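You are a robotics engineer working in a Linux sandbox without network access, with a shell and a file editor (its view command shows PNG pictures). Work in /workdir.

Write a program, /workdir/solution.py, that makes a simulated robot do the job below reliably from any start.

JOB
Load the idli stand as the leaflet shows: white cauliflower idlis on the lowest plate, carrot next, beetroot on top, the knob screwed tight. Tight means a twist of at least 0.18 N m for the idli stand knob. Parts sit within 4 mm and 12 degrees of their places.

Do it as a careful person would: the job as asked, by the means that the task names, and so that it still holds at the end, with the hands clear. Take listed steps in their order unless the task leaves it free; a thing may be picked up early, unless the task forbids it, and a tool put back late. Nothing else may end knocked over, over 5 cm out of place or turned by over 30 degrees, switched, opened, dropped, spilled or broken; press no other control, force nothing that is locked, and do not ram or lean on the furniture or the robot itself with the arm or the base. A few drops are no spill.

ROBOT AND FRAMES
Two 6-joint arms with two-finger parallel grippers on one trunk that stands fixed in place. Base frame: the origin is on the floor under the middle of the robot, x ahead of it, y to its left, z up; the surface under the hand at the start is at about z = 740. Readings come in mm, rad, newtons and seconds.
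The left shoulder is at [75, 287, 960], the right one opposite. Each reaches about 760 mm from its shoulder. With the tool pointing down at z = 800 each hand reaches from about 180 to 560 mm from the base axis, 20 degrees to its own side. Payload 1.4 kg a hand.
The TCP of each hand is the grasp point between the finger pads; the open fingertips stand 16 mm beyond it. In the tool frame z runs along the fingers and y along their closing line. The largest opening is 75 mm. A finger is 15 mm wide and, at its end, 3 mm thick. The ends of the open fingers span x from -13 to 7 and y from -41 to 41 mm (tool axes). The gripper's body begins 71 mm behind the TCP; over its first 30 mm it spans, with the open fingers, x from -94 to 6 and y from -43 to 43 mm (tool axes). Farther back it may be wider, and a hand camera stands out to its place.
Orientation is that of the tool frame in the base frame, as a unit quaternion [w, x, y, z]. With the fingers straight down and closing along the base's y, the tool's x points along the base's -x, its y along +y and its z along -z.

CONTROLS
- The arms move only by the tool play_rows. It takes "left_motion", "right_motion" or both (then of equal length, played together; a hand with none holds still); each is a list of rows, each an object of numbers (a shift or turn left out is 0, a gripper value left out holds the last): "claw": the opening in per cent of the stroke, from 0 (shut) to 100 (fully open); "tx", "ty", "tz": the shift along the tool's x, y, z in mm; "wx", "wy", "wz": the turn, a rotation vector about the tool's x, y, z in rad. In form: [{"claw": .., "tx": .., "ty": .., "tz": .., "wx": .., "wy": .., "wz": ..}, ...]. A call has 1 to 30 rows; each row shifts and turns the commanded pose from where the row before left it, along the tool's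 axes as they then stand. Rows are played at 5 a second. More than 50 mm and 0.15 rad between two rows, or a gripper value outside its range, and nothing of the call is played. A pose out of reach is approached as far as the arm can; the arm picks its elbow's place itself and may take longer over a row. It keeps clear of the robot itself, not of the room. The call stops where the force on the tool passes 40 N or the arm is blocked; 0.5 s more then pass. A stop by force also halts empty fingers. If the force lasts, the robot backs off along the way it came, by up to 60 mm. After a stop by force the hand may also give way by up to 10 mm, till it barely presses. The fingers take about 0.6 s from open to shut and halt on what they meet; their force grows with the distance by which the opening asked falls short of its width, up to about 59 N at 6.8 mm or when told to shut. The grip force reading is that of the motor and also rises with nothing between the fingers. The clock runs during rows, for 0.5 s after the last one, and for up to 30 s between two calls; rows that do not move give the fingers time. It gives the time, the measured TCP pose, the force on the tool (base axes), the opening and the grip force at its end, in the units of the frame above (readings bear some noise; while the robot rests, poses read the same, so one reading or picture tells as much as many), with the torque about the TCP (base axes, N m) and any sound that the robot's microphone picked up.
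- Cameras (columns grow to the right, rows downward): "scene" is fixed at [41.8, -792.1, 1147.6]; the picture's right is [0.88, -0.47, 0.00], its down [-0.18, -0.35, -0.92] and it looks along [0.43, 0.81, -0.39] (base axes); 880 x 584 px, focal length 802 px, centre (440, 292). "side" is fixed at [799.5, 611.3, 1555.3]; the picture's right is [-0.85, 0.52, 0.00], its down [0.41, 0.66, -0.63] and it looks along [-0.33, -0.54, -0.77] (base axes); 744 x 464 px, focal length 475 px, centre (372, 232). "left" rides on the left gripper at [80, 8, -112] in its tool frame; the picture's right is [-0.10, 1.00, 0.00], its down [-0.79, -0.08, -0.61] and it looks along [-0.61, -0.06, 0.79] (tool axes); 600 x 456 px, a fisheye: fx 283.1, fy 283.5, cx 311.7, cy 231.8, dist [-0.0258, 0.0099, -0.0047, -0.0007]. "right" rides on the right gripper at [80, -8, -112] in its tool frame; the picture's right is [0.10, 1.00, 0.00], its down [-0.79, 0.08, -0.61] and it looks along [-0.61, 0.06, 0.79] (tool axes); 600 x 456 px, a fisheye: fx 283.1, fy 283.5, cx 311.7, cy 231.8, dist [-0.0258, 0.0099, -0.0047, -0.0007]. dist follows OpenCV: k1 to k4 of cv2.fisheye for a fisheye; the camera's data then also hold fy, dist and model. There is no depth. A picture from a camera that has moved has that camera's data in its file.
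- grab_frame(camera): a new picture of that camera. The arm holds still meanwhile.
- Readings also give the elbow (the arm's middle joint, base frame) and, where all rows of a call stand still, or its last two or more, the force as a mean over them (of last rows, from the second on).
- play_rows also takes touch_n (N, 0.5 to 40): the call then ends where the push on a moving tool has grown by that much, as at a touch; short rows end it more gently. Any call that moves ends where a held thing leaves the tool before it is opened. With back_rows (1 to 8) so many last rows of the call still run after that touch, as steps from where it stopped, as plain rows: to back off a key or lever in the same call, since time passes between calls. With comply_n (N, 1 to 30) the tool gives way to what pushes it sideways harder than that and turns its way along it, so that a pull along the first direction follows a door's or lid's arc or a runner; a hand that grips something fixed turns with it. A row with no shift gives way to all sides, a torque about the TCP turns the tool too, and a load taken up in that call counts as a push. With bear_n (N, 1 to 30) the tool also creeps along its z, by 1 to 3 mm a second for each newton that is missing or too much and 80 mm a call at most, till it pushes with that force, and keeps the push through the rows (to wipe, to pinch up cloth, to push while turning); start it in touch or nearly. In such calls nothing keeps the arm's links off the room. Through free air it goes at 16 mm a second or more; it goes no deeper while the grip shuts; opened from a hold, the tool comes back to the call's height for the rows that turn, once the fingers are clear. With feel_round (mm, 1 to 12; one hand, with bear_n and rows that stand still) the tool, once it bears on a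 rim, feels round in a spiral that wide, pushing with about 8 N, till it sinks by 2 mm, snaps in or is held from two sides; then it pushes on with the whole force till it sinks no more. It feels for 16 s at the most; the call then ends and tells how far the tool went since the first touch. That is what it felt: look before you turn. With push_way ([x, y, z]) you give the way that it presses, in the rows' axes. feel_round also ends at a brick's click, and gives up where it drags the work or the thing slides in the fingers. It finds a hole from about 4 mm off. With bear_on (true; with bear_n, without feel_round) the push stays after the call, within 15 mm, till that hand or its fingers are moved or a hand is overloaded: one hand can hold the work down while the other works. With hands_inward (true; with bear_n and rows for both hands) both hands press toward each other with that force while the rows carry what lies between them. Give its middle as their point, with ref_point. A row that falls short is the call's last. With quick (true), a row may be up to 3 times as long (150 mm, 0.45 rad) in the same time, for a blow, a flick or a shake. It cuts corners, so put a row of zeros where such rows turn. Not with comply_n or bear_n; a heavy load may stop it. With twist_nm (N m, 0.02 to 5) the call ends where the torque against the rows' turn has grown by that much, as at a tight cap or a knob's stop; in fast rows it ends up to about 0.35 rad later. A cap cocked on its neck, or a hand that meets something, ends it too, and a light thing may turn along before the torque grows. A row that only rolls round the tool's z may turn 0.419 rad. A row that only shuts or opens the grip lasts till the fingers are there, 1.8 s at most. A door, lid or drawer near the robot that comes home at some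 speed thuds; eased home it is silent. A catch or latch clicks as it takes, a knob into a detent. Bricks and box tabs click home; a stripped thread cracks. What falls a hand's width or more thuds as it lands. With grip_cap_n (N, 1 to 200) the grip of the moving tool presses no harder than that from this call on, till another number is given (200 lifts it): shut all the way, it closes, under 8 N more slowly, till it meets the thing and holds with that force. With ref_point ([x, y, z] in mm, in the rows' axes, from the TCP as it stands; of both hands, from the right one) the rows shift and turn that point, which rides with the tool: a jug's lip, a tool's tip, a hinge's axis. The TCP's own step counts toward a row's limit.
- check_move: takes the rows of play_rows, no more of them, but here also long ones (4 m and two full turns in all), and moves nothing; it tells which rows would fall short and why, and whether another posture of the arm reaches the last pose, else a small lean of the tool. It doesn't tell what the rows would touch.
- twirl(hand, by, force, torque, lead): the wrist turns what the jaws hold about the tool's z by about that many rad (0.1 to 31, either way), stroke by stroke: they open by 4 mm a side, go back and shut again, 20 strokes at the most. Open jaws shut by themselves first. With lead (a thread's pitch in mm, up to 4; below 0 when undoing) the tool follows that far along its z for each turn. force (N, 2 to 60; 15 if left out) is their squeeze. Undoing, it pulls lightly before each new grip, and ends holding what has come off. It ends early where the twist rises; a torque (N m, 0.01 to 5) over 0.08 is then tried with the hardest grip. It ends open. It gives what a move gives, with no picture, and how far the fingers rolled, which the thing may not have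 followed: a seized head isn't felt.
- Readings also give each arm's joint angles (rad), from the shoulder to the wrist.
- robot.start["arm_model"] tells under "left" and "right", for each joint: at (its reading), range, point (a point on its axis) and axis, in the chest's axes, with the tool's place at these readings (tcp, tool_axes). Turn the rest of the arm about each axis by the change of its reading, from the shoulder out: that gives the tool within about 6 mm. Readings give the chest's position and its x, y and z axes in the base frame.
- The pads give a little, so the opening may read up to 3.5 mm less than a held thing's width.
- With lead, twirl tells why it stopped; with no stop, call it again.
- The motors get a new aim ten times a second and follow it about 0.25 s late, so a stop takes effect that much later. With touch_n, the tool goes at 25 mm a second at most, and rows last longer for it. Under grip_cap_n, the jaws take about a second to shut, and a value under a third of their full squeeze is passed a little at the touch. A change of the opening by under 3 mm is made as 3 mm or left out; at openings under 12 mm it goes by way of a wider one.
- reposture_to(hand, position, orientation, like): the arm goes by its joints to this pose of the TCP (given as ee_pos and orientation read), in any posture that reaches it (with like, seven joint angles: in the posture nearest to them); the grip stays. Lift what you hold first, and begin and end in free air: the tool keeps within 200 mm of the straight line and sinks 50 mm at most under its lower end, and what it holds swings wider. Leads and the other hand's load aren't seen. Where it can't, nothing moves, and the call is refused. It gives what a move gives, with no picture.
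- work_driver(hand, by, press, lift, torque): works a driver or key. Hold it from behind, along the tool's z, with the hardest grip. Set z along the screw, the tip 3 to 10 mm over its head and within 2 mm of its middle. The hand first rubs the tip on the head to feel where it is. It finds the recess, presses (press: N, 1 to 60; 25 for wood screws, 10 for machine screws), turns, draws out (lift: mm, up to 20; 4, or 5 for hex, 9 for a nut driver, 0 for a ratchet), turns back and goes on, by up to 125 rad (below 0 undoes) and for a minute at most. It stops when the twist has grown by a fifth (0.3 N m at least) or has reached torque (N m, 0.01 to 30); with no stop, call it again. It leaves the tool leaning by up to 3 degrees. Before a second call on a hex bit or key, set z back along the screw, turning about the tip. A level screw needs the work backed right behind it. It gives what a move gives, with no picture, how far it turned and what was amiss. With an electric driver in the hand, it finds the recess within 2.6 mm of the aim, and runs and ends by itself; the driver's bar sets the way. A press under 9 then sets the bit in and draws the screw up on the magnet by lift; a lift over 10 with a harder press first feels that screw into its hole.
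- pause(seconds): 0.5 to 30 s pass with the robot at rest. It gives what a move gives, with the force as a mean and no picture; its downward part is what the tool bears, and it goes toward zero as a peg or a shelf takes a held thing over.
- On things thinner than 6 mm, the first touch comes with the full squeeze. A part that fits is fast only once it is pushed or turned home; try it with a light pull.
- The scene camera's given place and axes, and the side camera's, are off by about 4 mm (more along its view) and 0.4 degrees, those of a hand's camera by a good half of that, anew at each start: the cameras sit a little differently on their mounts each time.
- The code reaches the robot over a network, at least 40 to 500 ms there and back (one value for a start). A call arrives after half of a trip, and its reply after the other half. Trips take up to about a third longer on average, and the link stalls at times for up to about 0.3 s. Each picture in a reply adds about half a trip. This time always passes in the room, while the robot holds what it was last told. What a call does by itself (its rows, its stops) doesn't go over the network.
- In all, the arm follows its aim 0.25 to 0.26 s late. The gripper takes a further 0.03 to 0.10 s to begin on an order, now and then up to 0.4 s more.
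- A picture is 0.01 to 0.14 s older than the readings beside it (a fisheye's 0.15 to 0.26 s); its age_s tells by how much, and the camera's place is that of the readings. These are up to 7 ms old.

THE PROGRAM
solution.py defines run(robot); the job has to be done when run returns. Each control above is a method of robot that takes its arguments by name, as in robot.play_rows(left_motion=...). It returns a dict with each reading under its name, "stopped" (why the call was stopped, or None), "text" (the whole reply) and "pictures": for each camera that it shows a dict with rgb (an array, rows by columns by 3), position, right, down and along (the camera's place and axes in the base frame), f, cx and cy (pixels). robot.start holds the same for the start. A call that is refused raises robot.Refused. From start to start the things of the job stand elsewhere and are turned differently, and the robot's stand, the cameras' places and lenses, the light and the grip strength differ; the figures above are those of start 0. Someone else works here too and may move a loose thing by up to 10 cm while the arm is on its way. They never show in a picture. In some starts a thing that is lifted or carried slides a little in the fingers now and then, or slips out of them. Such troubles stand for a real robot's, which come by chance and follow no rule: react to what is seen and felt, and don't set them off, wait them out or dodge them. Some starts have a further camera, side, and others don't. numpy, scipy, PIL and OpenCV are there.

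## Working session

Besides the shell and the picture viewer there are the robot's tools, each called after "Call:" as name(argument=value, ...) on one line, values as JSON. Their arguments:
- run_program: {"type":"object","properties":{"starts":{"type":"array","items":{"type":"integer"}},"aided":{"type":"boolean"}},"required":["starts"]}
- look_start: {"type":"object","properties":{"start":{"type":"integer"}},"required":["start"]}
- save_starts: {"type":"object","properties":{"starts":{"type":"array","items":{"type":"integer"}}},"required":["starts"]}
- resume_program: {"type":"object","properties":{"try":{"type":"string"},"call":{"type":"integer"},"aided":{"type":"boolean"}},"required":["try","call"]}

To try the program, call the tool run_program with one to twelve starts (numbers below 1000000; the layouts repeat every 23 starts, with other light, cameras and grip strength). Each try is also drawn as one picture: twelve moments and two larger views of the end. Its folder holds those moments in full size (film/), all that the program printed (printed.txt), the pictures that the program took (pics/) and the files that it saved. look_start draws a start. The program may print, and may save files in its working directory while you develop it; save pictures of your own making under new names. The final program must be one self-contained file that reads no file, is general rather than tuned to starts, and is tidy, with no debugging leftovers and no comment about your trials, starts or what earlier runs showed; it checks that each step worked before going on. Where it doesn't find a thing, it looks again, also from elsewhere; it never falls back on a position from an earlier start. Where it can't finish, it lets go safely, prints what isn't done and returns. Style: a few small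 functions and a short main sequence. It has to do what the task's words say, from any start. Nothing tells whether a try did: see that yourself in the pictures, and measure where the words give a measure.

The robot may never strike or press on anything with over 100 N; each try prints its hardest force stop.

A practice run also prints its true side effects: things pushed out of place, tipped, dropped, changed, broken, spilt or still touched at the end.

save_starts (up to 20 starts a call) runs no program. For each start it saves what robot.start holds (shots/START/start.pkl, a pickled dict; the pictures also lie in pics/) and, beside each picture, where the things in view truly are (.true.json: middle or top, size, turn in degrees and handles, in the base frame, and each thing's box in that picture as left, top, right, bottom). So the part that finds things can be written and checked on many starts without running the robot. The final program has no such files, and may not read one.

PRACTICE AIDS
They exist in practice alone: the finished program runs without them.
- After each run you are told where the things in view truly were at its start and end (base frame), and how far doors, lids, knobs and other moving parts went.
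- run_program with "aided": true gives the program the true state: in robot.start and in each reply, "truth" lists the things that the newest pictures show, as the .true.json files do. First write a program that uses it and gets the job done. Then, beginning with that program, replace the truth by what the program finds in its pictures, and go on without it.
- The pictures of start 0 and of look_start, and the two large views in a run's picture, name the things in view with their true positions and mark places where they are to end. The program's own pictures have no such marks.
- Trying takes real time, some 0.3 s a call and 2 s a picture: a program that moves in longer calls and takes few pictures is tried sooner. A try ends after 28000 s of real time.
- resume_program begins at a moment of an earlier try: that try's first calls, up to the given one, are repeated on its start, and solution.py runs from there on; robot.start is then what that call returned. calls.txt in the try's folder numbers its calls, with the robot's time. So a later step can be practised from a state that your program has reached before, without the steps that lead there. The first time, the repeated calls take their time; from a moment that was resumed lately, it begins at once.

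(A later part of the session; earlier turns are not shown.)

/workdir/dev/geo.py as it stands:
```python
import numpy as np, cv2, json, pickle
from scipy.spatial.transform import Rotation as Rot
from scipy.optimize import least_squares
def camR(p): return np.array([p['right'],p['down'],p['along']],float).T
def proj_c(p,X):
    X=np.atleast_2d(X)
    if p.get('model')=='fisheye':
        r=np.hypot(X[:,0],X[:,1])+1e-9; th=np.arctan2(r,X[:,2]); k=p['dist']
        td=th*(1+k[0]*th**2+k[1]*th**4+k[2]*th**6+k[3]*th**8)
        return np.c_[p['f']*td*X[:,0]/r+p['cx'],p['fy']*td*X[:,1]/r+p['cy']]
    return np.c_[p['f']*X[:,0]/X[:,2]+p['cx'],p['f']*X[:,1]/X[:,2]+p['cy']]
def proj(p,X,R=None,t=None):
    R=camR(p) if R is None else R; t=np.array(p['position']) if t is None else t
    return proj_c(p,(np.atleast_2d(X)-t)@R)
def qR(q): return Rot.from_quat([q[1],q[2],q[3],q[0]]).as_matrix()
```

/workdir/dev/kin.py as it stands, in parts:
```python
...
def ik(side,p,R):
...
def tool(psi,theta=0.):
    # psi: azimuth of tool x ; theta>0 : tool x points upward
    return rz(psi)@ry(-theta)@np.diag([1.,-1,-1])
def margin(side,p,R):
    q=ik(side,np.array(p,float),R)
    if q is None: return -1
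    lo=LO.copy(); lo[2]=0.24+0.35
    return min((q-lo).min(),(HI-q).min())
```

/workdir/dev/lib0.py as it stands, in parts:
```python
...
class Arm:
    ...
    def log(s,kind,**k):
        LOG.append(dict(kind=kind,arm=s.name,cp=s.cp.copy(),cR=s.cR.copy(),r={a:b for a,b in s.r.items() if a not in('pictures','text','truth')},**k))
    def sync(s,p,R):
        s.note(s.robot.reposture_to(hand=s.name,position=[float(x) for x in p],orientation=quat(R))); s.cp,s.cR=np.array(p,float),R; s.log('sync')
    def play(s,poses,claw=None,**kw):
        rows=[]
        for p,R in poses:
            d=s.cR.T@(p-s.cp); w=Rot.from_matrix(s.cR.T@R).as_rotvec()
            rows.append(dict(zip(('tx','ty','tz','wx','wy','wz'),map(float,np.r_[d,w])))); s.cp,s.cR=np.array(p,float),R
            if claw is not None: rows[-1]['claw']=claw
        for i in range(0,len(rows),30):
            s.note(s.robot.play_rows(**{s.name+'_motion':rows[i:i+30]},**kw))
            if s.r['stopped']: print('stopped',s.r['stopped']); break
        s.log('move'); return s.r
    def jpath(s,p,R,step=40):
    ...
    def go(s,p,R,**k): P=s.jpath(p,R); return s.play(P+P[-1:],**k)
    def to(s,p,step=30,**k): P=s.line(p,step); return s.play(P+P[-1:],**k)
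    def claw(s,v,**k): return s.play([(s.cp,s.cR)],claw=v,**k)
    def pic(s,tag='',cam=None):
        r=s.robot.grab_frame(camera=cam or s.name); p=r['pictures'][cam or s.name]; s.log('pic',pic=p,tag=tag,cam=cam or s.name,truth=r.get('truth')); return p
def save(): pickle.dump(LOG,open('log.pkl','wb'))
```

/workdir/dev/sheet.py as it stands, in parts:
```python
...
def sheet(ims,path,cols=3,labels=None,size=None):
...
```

View /workdir/tmp/a.png

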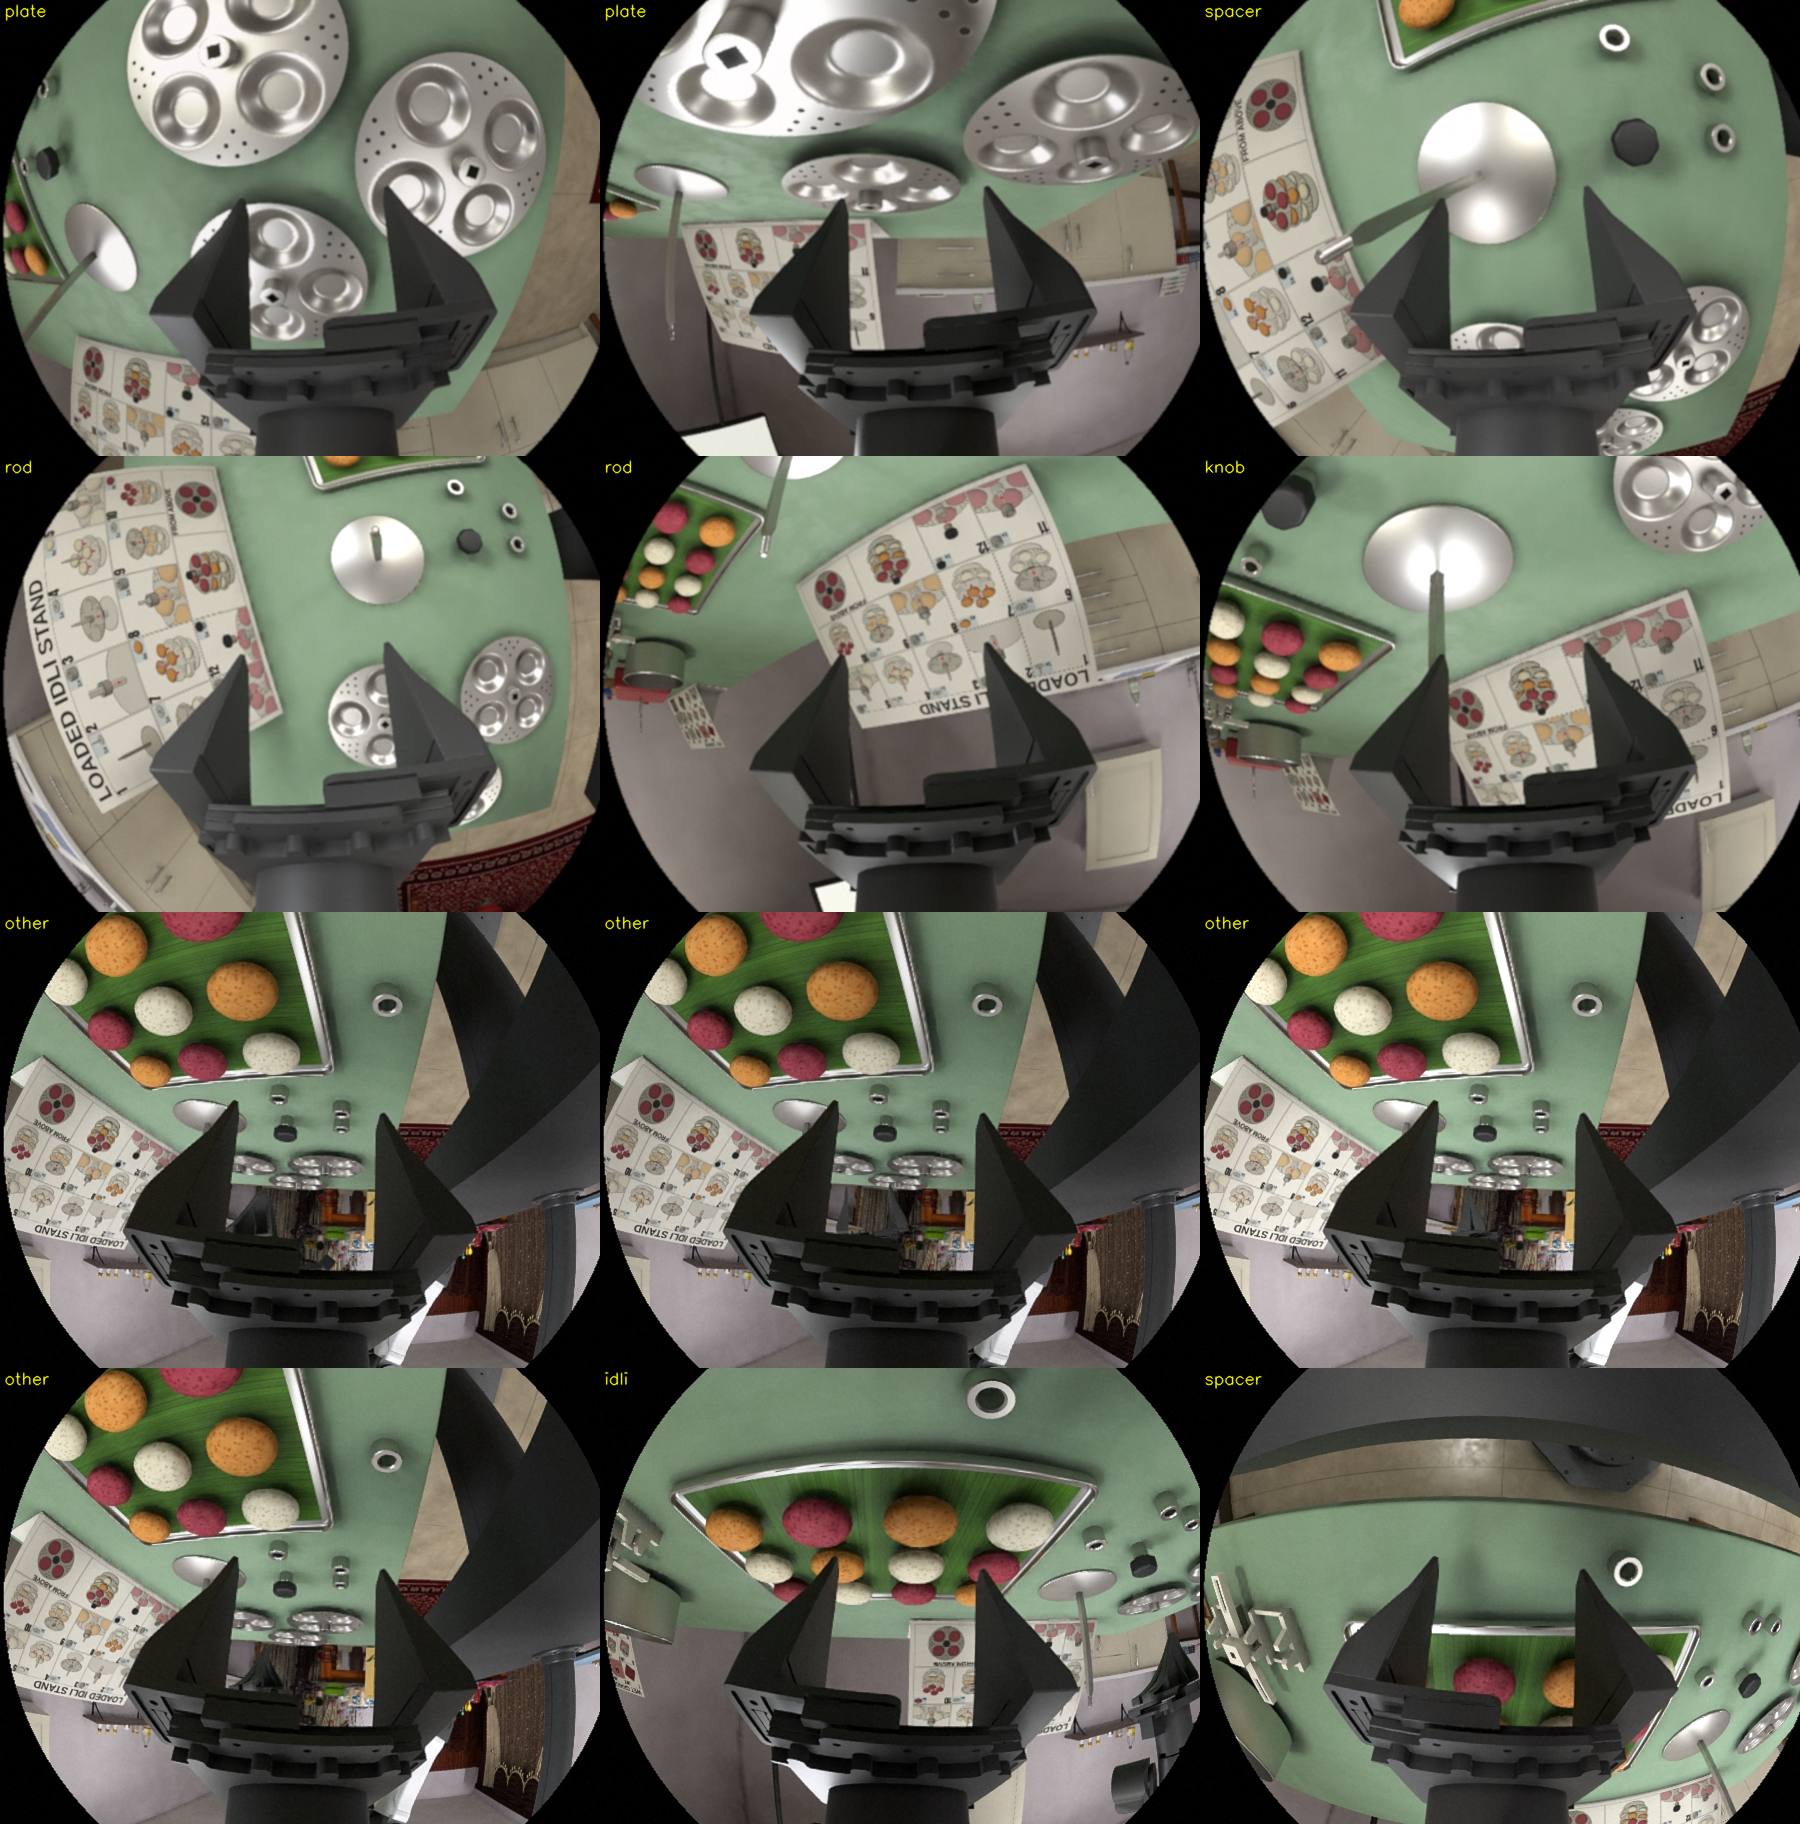

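```bash
cd /workdir; cat runs/005_start0/printed.txt; python3 - <<'E'
import sys; sys.path.insert(0,'/workdir/dev')
from geo import *; from kin import *
np.set_printoptions(precision=1,suppress=True,linewidth=200)
L=pickle.load(open('/workdir/runs/005_start0/log.pkl','rb'))
for e in L:
    if e['kind']=='pic': continue
    r=e['r']; a=e['arm']; p=np.array(r[a+'_ee_pos']); R=qR(r[a+'_orientation'])
    print(a,e['cp'],p-e['cp'],np.degrees(Rot.from_matrix(R@e['cR'].T).as_rotvec()),r['t'],[k for k in r if 'short' in k or 'note' in k])
E
```

```text
left [ 250.  420. 1000.] [ 0.7  2.6 -0.9] [0.6 0.5 0.2] 1.6 []
right [ 250. -420. 1000.] [ 3.9 -3.9 -1.4] [-0.8 -0.2 -0.2] 3.0 []
left [ 330.   60. 1000.] [ 12.5 233.6  12.9] [-2.1 -7.6 -0.4] 4.8 []
left [330.  60. 830.] [ 34.  225.3  17.5] [-2.1 -7.6 -0.2] 6.8 []
left [330.  60. 830.] [ 33.7 225.4  17.5] [-2.1 -7.5 -0.3] 7.5 []
left [330.  60. 830.] [ 33.2 224.8  16.5] [-2.3 -7.2 -0.1] 8.6 []
left [330.  60. 830.] [ 33.  224.3  16.4] [-2.3 -7.2 -0.3] 9.7 []
left [330.  60. 830.] [ 32.6 224.1  15.9] [-2.3 -7.  -0. ] 10.8 []
left [330.  60. 830.] [ 32.7 224.3  15.3] [-2.3 -7.  -0. ] 12.3 []
left [ 330.   60. 1000.] [ 13.  230.2   6. ] [-2.3 -5.8  0.4] 14.3 []
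left [ 250.  420. 1010.] [ 102.1 -101.9    3.9] [-2.6  1.6  0.5] 15.1 []
right [ 380. -280. 1000.] [-54.6 -88.4   9.4] [ 0.9 -6.1  0.3] 16.5 []
right [ 380. -280.  830.] [-35.4 -85.3  15.7] [ 1.  -6.   0.4] 18.5 []
right [ 380. -280.  830.] [-35.5 -85.2  15.7] [ 1.  -5.9  0.4] 19.2 []
right [ 380. -280.  830.] [-35.9 -85.1  15. ] [ 0.9 -5.9  0. ] 20.4 []
right [ 380. -280.  830.] [-36.2 -84.8  15. ] [ 0.9 -5.8  0.3] 21.4 []
right [ 380. -280.  830.] [-36.1 -84.8  14.7] [ 0.9 -5.8  0.3] 22.5 []
right [ 380. -280.  830.] [-36.2 -84.3  14.8] [ 0.9 -5.8 -0.1] 23.8 []
right [ 380. -280. 1000.] [-54.3 -82.9   2. ] [ 1.1 -4.5 -0.2] 25.8 []
right [ 250. -420. 1010.] [-54.7 -84.6  -5.2] [ 1.6 -4.5 -0.2] 27.8 []
left [250. 420. 990.] [ 100.2 -102.4    3.7] [-2.8  2.8  0.2] 28.8 []
left [329. 225. 990.] [45.4 67.8  5.7] [ -4.4 -16.4   0.1] 29.8 []
left [329. 225. 795.] [94.  53.4 17.4] [ -4.3 -15.2   0.2] 31.9 []
left [329. 225. 990.] [45.1 66.  -2.4] [ -4.3 -14.7   0.5] 34.4 []
left [320. 225. 990.] [42.5 65.4  3.1] [ -4.6 -14.2   0.2] 36.6 []
left [320. 225. 795.] [96.6 50.9 14.8] [ -4.9 -15.5   0.1] 38.8 []
left [320. 225. 990.] [42.2 65.9 -2.5] [ -4.7 -14.4   1. ] 41.2 []
left [355. -26. 990.] [42.5 68.9 33.8] [ -4.8 -15.8   0.4] 44.6 []
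left [355. -26. 800.] [85.  53.3 41.8] [ -3.9 -13.5   0.2] 46.8 []
left [355. -26. 990.] [43.  67.  24.1] [ -4.5 -14.2   0.2] 49.2 []
left [483.  24. 990.] [38.1 71.6 60.7] [ -4.4 -15.3   0.9] 50.8 []
left [483.  24. 935.] [51.2 66.6 63. ] [ -4.3 -14.6   0.7] 51.9 []
left [483.  24. 990.] [38.5 71.  68.2] [ -4.6 -16.1   0.8] 53.4 []
left [483.  14. 990.] [37.8 69.4 55.6] [ -4.9 -13.4   0.9] 57.4 []
left [483.  14. 935.] [49.6 63.6 76.1] [ -5.7 -15.4   0.9] 58.5 []
left [483.  14. 990.] [38.4 69.  52. ] [ -4.7 -13.3   0.8] 60.0 []
left [400.  10. 990.] [42.8 65.9 39.5] [ -5.  -14.8   0. ] 61.3 []
left [400.  10. 800.] [89.8 49.7 62.4] [ -5.6 -15.8   0.5] 63.5 []
left [400.  10. 990.] [41.3 68.8 31. ] [ -4.6 -14.2   0.1] 65.9 []
left [330.  70. 990.] [45.1 65.3 15.6] [ -4.2 -15.1   0. ] 67.5 []
left [330.  70. 820.] [86.2 49.9 31.2] [ -4.6 -15.8   1. ] 69.5 []
right [ 330. -130.  860.] [-40.7 -86.4   7.9] [ 1.  -5.  -0.7] 72.7 []
left [330.  70. 820.] [84.4 52.4 20.7] [ -4.1 -14.1  -0. ] 75.6 []
left [330.  70. 820.] [84.4 52.4 20.7] [ -4.3 -14.1   0. ] 76.9 []
left [330.  70. 820.] [86.6 52.2 27.8] [ -5.4 -15.3   1.4] 81.6 []
right [ 330. -200.  950.] [-51.9 -85.1   2.9] [ 0.7 -4.7 -0.2] 83.3 []
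right [ 330. -200.  990.] [-54.7 -86.1   1.1] [ 0.9 -4.3 -0.2] 84.5 []
right [ 339. -155.  990.] [-53.8 -84.6   7.8] [ 1.2 -5.   0.3] 87.5 []
right [ 339. -155.  800.] [-35.1 -79.5  27.9] [ 1.6 -5.9 -0.2] 89.5 []
right [ 339. -155.  990.] [-54.5 -86.3  19.9] [ 1.2 -5.  -0. ] 91.9 []
right [ 238. -206.  990.] [-46.  -83.2   5.1] [ -0.1 -10.5   0.6] 93.9 []
right [ 238. -206.  790.] [ -5.5 -83.3  11.8] [ -0.1 -10.8   0.6] 96.1 []
```

```bash
cd /workdir; python3 - <<'E'
import re
s=open('dev/lib0.py').read()
s=s.replace("""        for p,R in poses:
            d=""","""        for p,R in poses:
            if margin(s.side,p,R)<0.02: print('INFEASIBLE',s.name,p,ik(s.side,np.array(p,float),R))
            d=""")
s=s.replace("""        s.log('move'); return s.r""","""        if np.linalg.norm(s.p-s.cp)>14 or s.r['stopped']:
            print('OFF',s.name,s.cp,s.p,[l for l in s.r['text'].split('\\n') if not l.startswith(('left_','right_','chest'))],[k for k in s.r if not k.startswith(('left_','right_','chest'))]); s.cp,s.cR=s.p.copy(),s.R.copy()
        s.log('move'); return s.r""")
open('dev/lib0.py','w').write(s)
E
cat > solution.py <<'E'
import sys; sys.path.insert(0,'/workdir/dev')
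from lib0 import *
def run(robot):
    pickle.dump({k:v for k,v in robot.start.items()},open('start.pkl','wb'))
    A={n:Arm(robot,n) for n in('left','right')}; l,r=A['left'],A['right']
    d=np.radians
    try:
        for a in A.values(): a.sync([250,420*a.side,1000],tool(np.pi))
        l.go([300,300,1000],tool(np.pi,d(20))); l.sync([250,420,1000],tool(np.pi))
        def visit(a,p,psi,th,tag):
            H=965 if p[0]>400 or a.cp[0]>400 else 900
            psi=min((x for x in range(psi-180,psi+180,5) if min(margin(a.side,[p[0],p[1],z],tool(d(x),d(th))) for z in(p[2],H))>.06),key=lambda x:abs(x-psi))
            R=tool(d(psi),d(th))
            a.to([*a.cp[:2],H]); a.go([*p[:2],H],R); a.to(p); a.pic(tag); a.pic(tag+'_s','scene')
        for a,p in((r,[380,-280,830]),(l,[330,60,830])):
            visit(a,p,180,0,'claw100')
            for c in(70,35,0): a.claw(c); a.pic('claw%d'%c)
            a.claw(100)
        visit(l,[329,225,795],180,15,'plate')
        visit(l,[320,225,795],180,-30,'plate')
        visit(l,[355,-66+30,800],-100,20,'spacer')
        visit(l,[400,0,800],-100,20,'knob')
        visit(l,[483,24,940],-100,20,'rod')
        visit(l,[473,14,940],150,-30,'rod')
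        visit(l,[300,100,860],150,0,'fing')
        visit(r,[330,-140,810],-100,-15,'other')
        l.go([300,100,820],tool(d(-110),d(0))); r.pic('other')
        l.claw(0); r.pic('other')
        l.go([300,100,820],tool(d(100),d(0))); r.pic('other')
        visit(r,[339,-155,800],180,-30,'idli')
        visit(r,[238,-206,790],180,10,'spacer')
    finally: save()
E
```

```text
(no output)
```

Call:
run_program(starts=[0])

```text
start 0: the program ran to its end; ended at 90 s after 84 calls; force stops 0; side effects: none; picture: runs/006_start0/film.png
truly, at the start (base frame, mm): idli stand foot middle [483.0, 14.0, 825.0], turned -86.0 degrees; spacer middle [238.0, -206.0, 748.0], turned -54.0 degrees; idli plate middle [329.0, 225.0, 754.0], turned -91.0 degrees; small cauliflower idli middle [339.0, -155.0, 757.0], turned -99.0 degrees; small cauliflower idli middle [415.0, -228.0, 757.0], turned 6.0 degrees; small cauliflower idli middle [419.0, -378.0, 757.0], turned -67.0 degrees; small cauliflower idli middle [491.0, -301.0, 757.0], turned 158.0 degrees; spacer middle [283.0, -27.0, 748.0], turned -108.0 degrees; idli plate middle [522.0, 231.0, 754.0], turned -56.0 degrees; small carrot idli middle [341.0, -230.0, 757.0], turned 158.0 degrees; small carrot idli middle [345.0, -380.0, 757.0], turned -156.0 degrees; small carrot idli middle [417.0, -303.0, 757.0], turned 102.0 degrees; small carrot idli middle [487.0, -151.0, 757.0], turned -39.0 degrees; spacer middle [355.0, -66.0, 748.0], turned 67.0 degrees; idli plate middle [420.0, 385.0, 754.0], turned -105.0 degrees; small beetroot idli middle [343.0, -305.0, 757.0], turned 78.0 degrees
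truly, at the end (base frame, mm): idli stand foot middle [483.0, 14.0, 825.0], turned -86.0 degrees; spacer middle [238.0, -206.0, 748.0], turned -54.0 degrees; idli plate middle [329.0, 225.0, 754.0], turned -91.0 degrees; small cauliflower idli middle [339.0, -155.0, 757.0], turned -99.0 degrees; small cauliflower idli middle [415.0, -228.0, 757.0], turned 6.0 degrees; small cauliflower idli middle [419.0, -378.0, 757.0], turned -67.0 degrees; small cauliflower idli middle [491.0, -301.0, 757.0], turned 158.0 degrees; spacer middle [283.0, -27.0, 748.0], turned -108.0 degrees; idli plate middle [522.0, 231.0, 754.0], turned -56.0 degrees; small carrot idli middle [341.0, -230.0, 757.0], turned 158.0 degrees; small carrot idli middle [345.0, -380.0, 757.0], turned -156.0 degrees; small carrot idli middle [417.0, -303.0, 757.0], turned 102.0 degrees; small carrot idli middle [487.0, -151.0, 757.0], turned -39.0 degrees; spacer middle [355.0, -66.0, 748.0], turned 67.0 degrees; idli plate middle [420.0, 385.0, 754.0], turned -105.0 degrees; small beetroot idli middle [343.0, -305.0, 757.0], turned 78.0 degrees
INFEASIBLE left [ 281.41986916  364.08846742 1001.15587743] [-0.23692567  0.16001566  1.61231589  1.54379403  1.57079633 -0.23692567]
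INFEASIBLE left [ 292.50703761  332.90989794 1000.95503143] [-0.11846283  0.25657597  1.52904226  1.61777381  1.57079633 -0.11846283]
INFEASIBLE left [ 300.  300. 1000.] [-0.00000000e+00  3.53136283e-01  1.44576863e+00  1.69175359e+00
  1.57079633e+00 -1.11022302e-16]
INFEASIBLE left [ 300.  300. 1000.] [-0.00000000e+00  3.53136283e-01  1.44576863e+00  1.69175359e+00
  1.57079633e+00 -1.11022302e-16]
OFF left [ 300.  300. 1000.] [281.3 367.6 998.7] ['t: 4.2', 'left hand out of reach, approached as far as the arm can: row 3 (row 3: joint 4 at its end (1 is at the shoulder); short by 34.0 mm and 0.087 rad)', "left joints allow a turn about the tool's z of: [1.047, -1.571]"] ['stopped', 'text', 't', 'left hand out of reach, approached as far as the arm can', "left joints allow a turn about the tool's z of", 'pictures']
```

```bash
cd /workdir; python3 - <<'E'
import sys; sys.path.insert(0,'/workdir/dev')
from geo import *; from sheet import *
L=[e for e in pickle.load(open('/workdir/runs/006_start0/log.pkl','rb')) if e['kind']=='pic']
print([(i,e['tag']) for i,e in enumerate(L)])
S=[L[i] for i in(10,12,14,16,18,20,24,26,27,28,29,31)]
sheet([e['pic']['rgb'] for e in S],'tmp/a.png',3,[e['tag'] for e in S])
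E
```

```text
[(0, 'claw100'), (1, 'claw100_s'), (2, 'claw70'), (3, 'claw35'), (4, 'claw0'), (5, 'claw100'), (6, 'claw100_s'), (7, 'claw70'), (8, 'claw35'), (9, 'claw0'), (10, 'plate'), (11, 'plate_s'), (12, 'plate'), (13, 'plate_s'), (14, 'spacer'), (15, 'spacer_s'), (16, 'knob'), (17, 'knob_s'), (18, 'rod'), (19, 'rod_s'), (20, 'rod'), (21, 'rod_s'), (22, 'fing'), (23, 'fing_s'), (24, 'other'), (25, 'other_s'), (26, 'other'), (27, 'other'), (28, 'other'), (29, 'idli'), (30, 'idli_s'), (31, 'spacer'), (32, 'spacer_s')]
```

View /workdir/tmp/a.png

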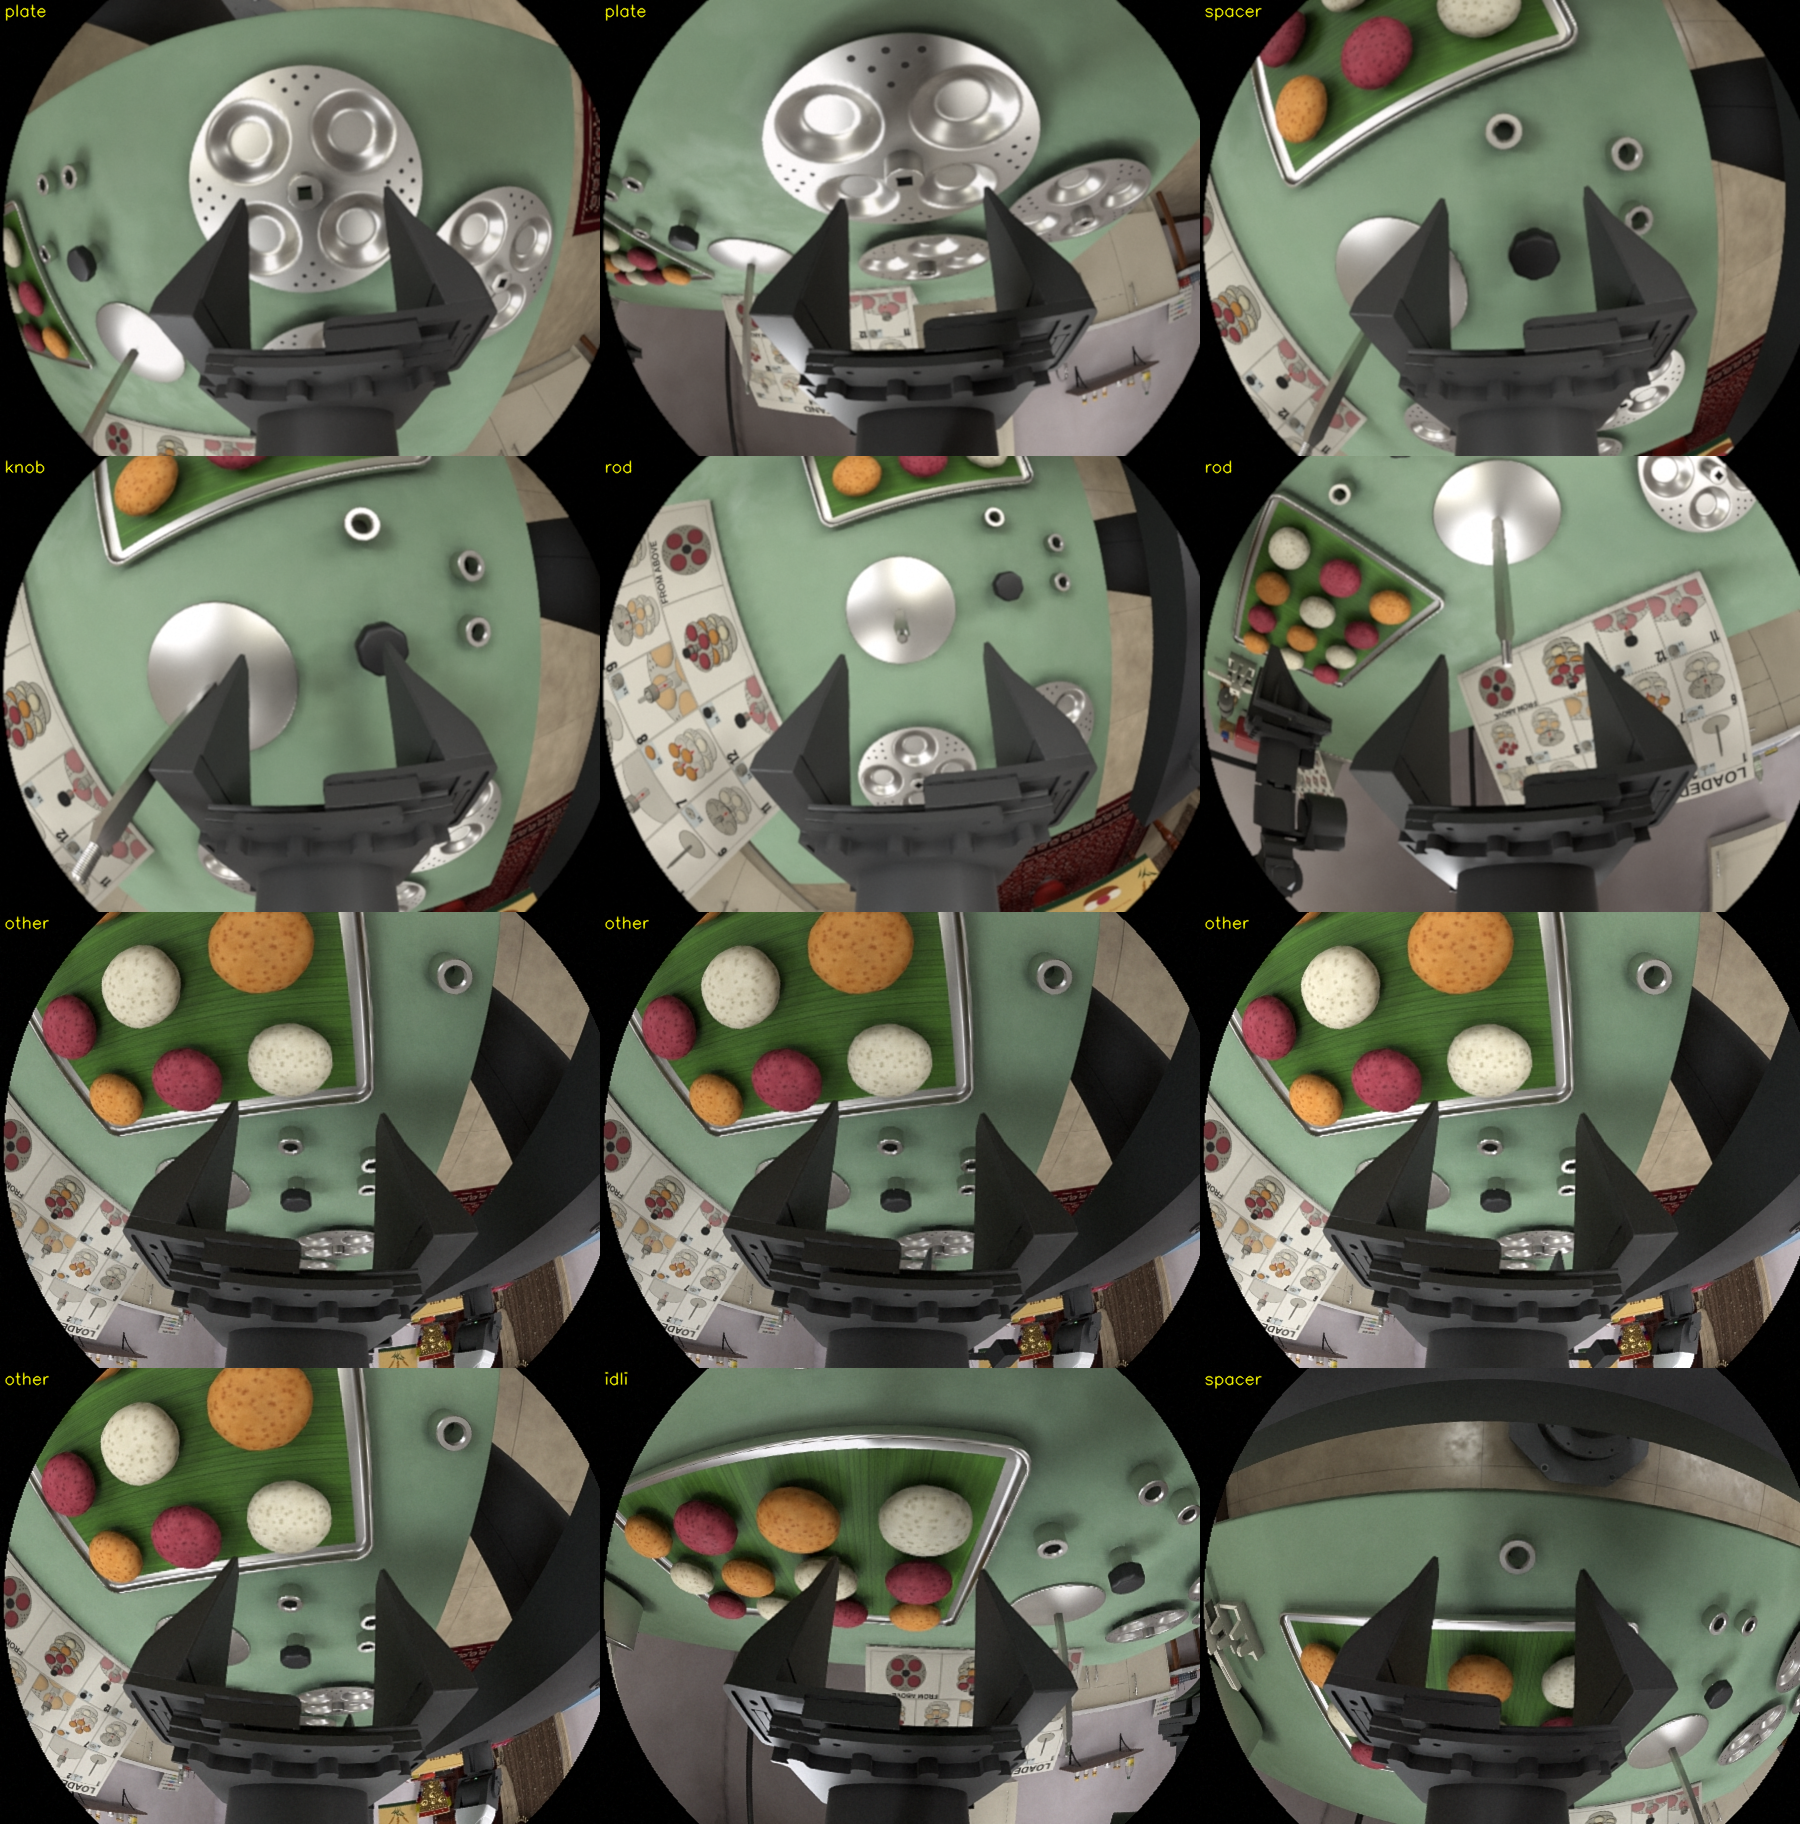

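```bash
cd /workdir; python3 - <<'E'
import sys; sys.path.insert(0,'/workdir/dev')
from geo import *; from sheet import *
L=[e for e in pickle.load(open('/workdir/runs/006_start0/log.pkl','rb')) if e['kind']=='pic']
g=lambda m:255*(m/255.)**.6
ims=[g(L[i]['pic']['rgb'][160:400,120:500]) for i in(0,2,3,4)]
for i in(1,15):
    e=L[i]; u=proj(e['pic'],e['r'][e['arm']+'_ee_pos'])[0].astype(int); print(u)
    ims.append(g(e['pic']['rgb'][u[1]-200:u[1]+40,max(u[0]-190,0):u[0]+190]))
sheet(ims,'tmp/a.png',2,size=(912,576))
E
```

```text
[509 347]
[371 286]
```

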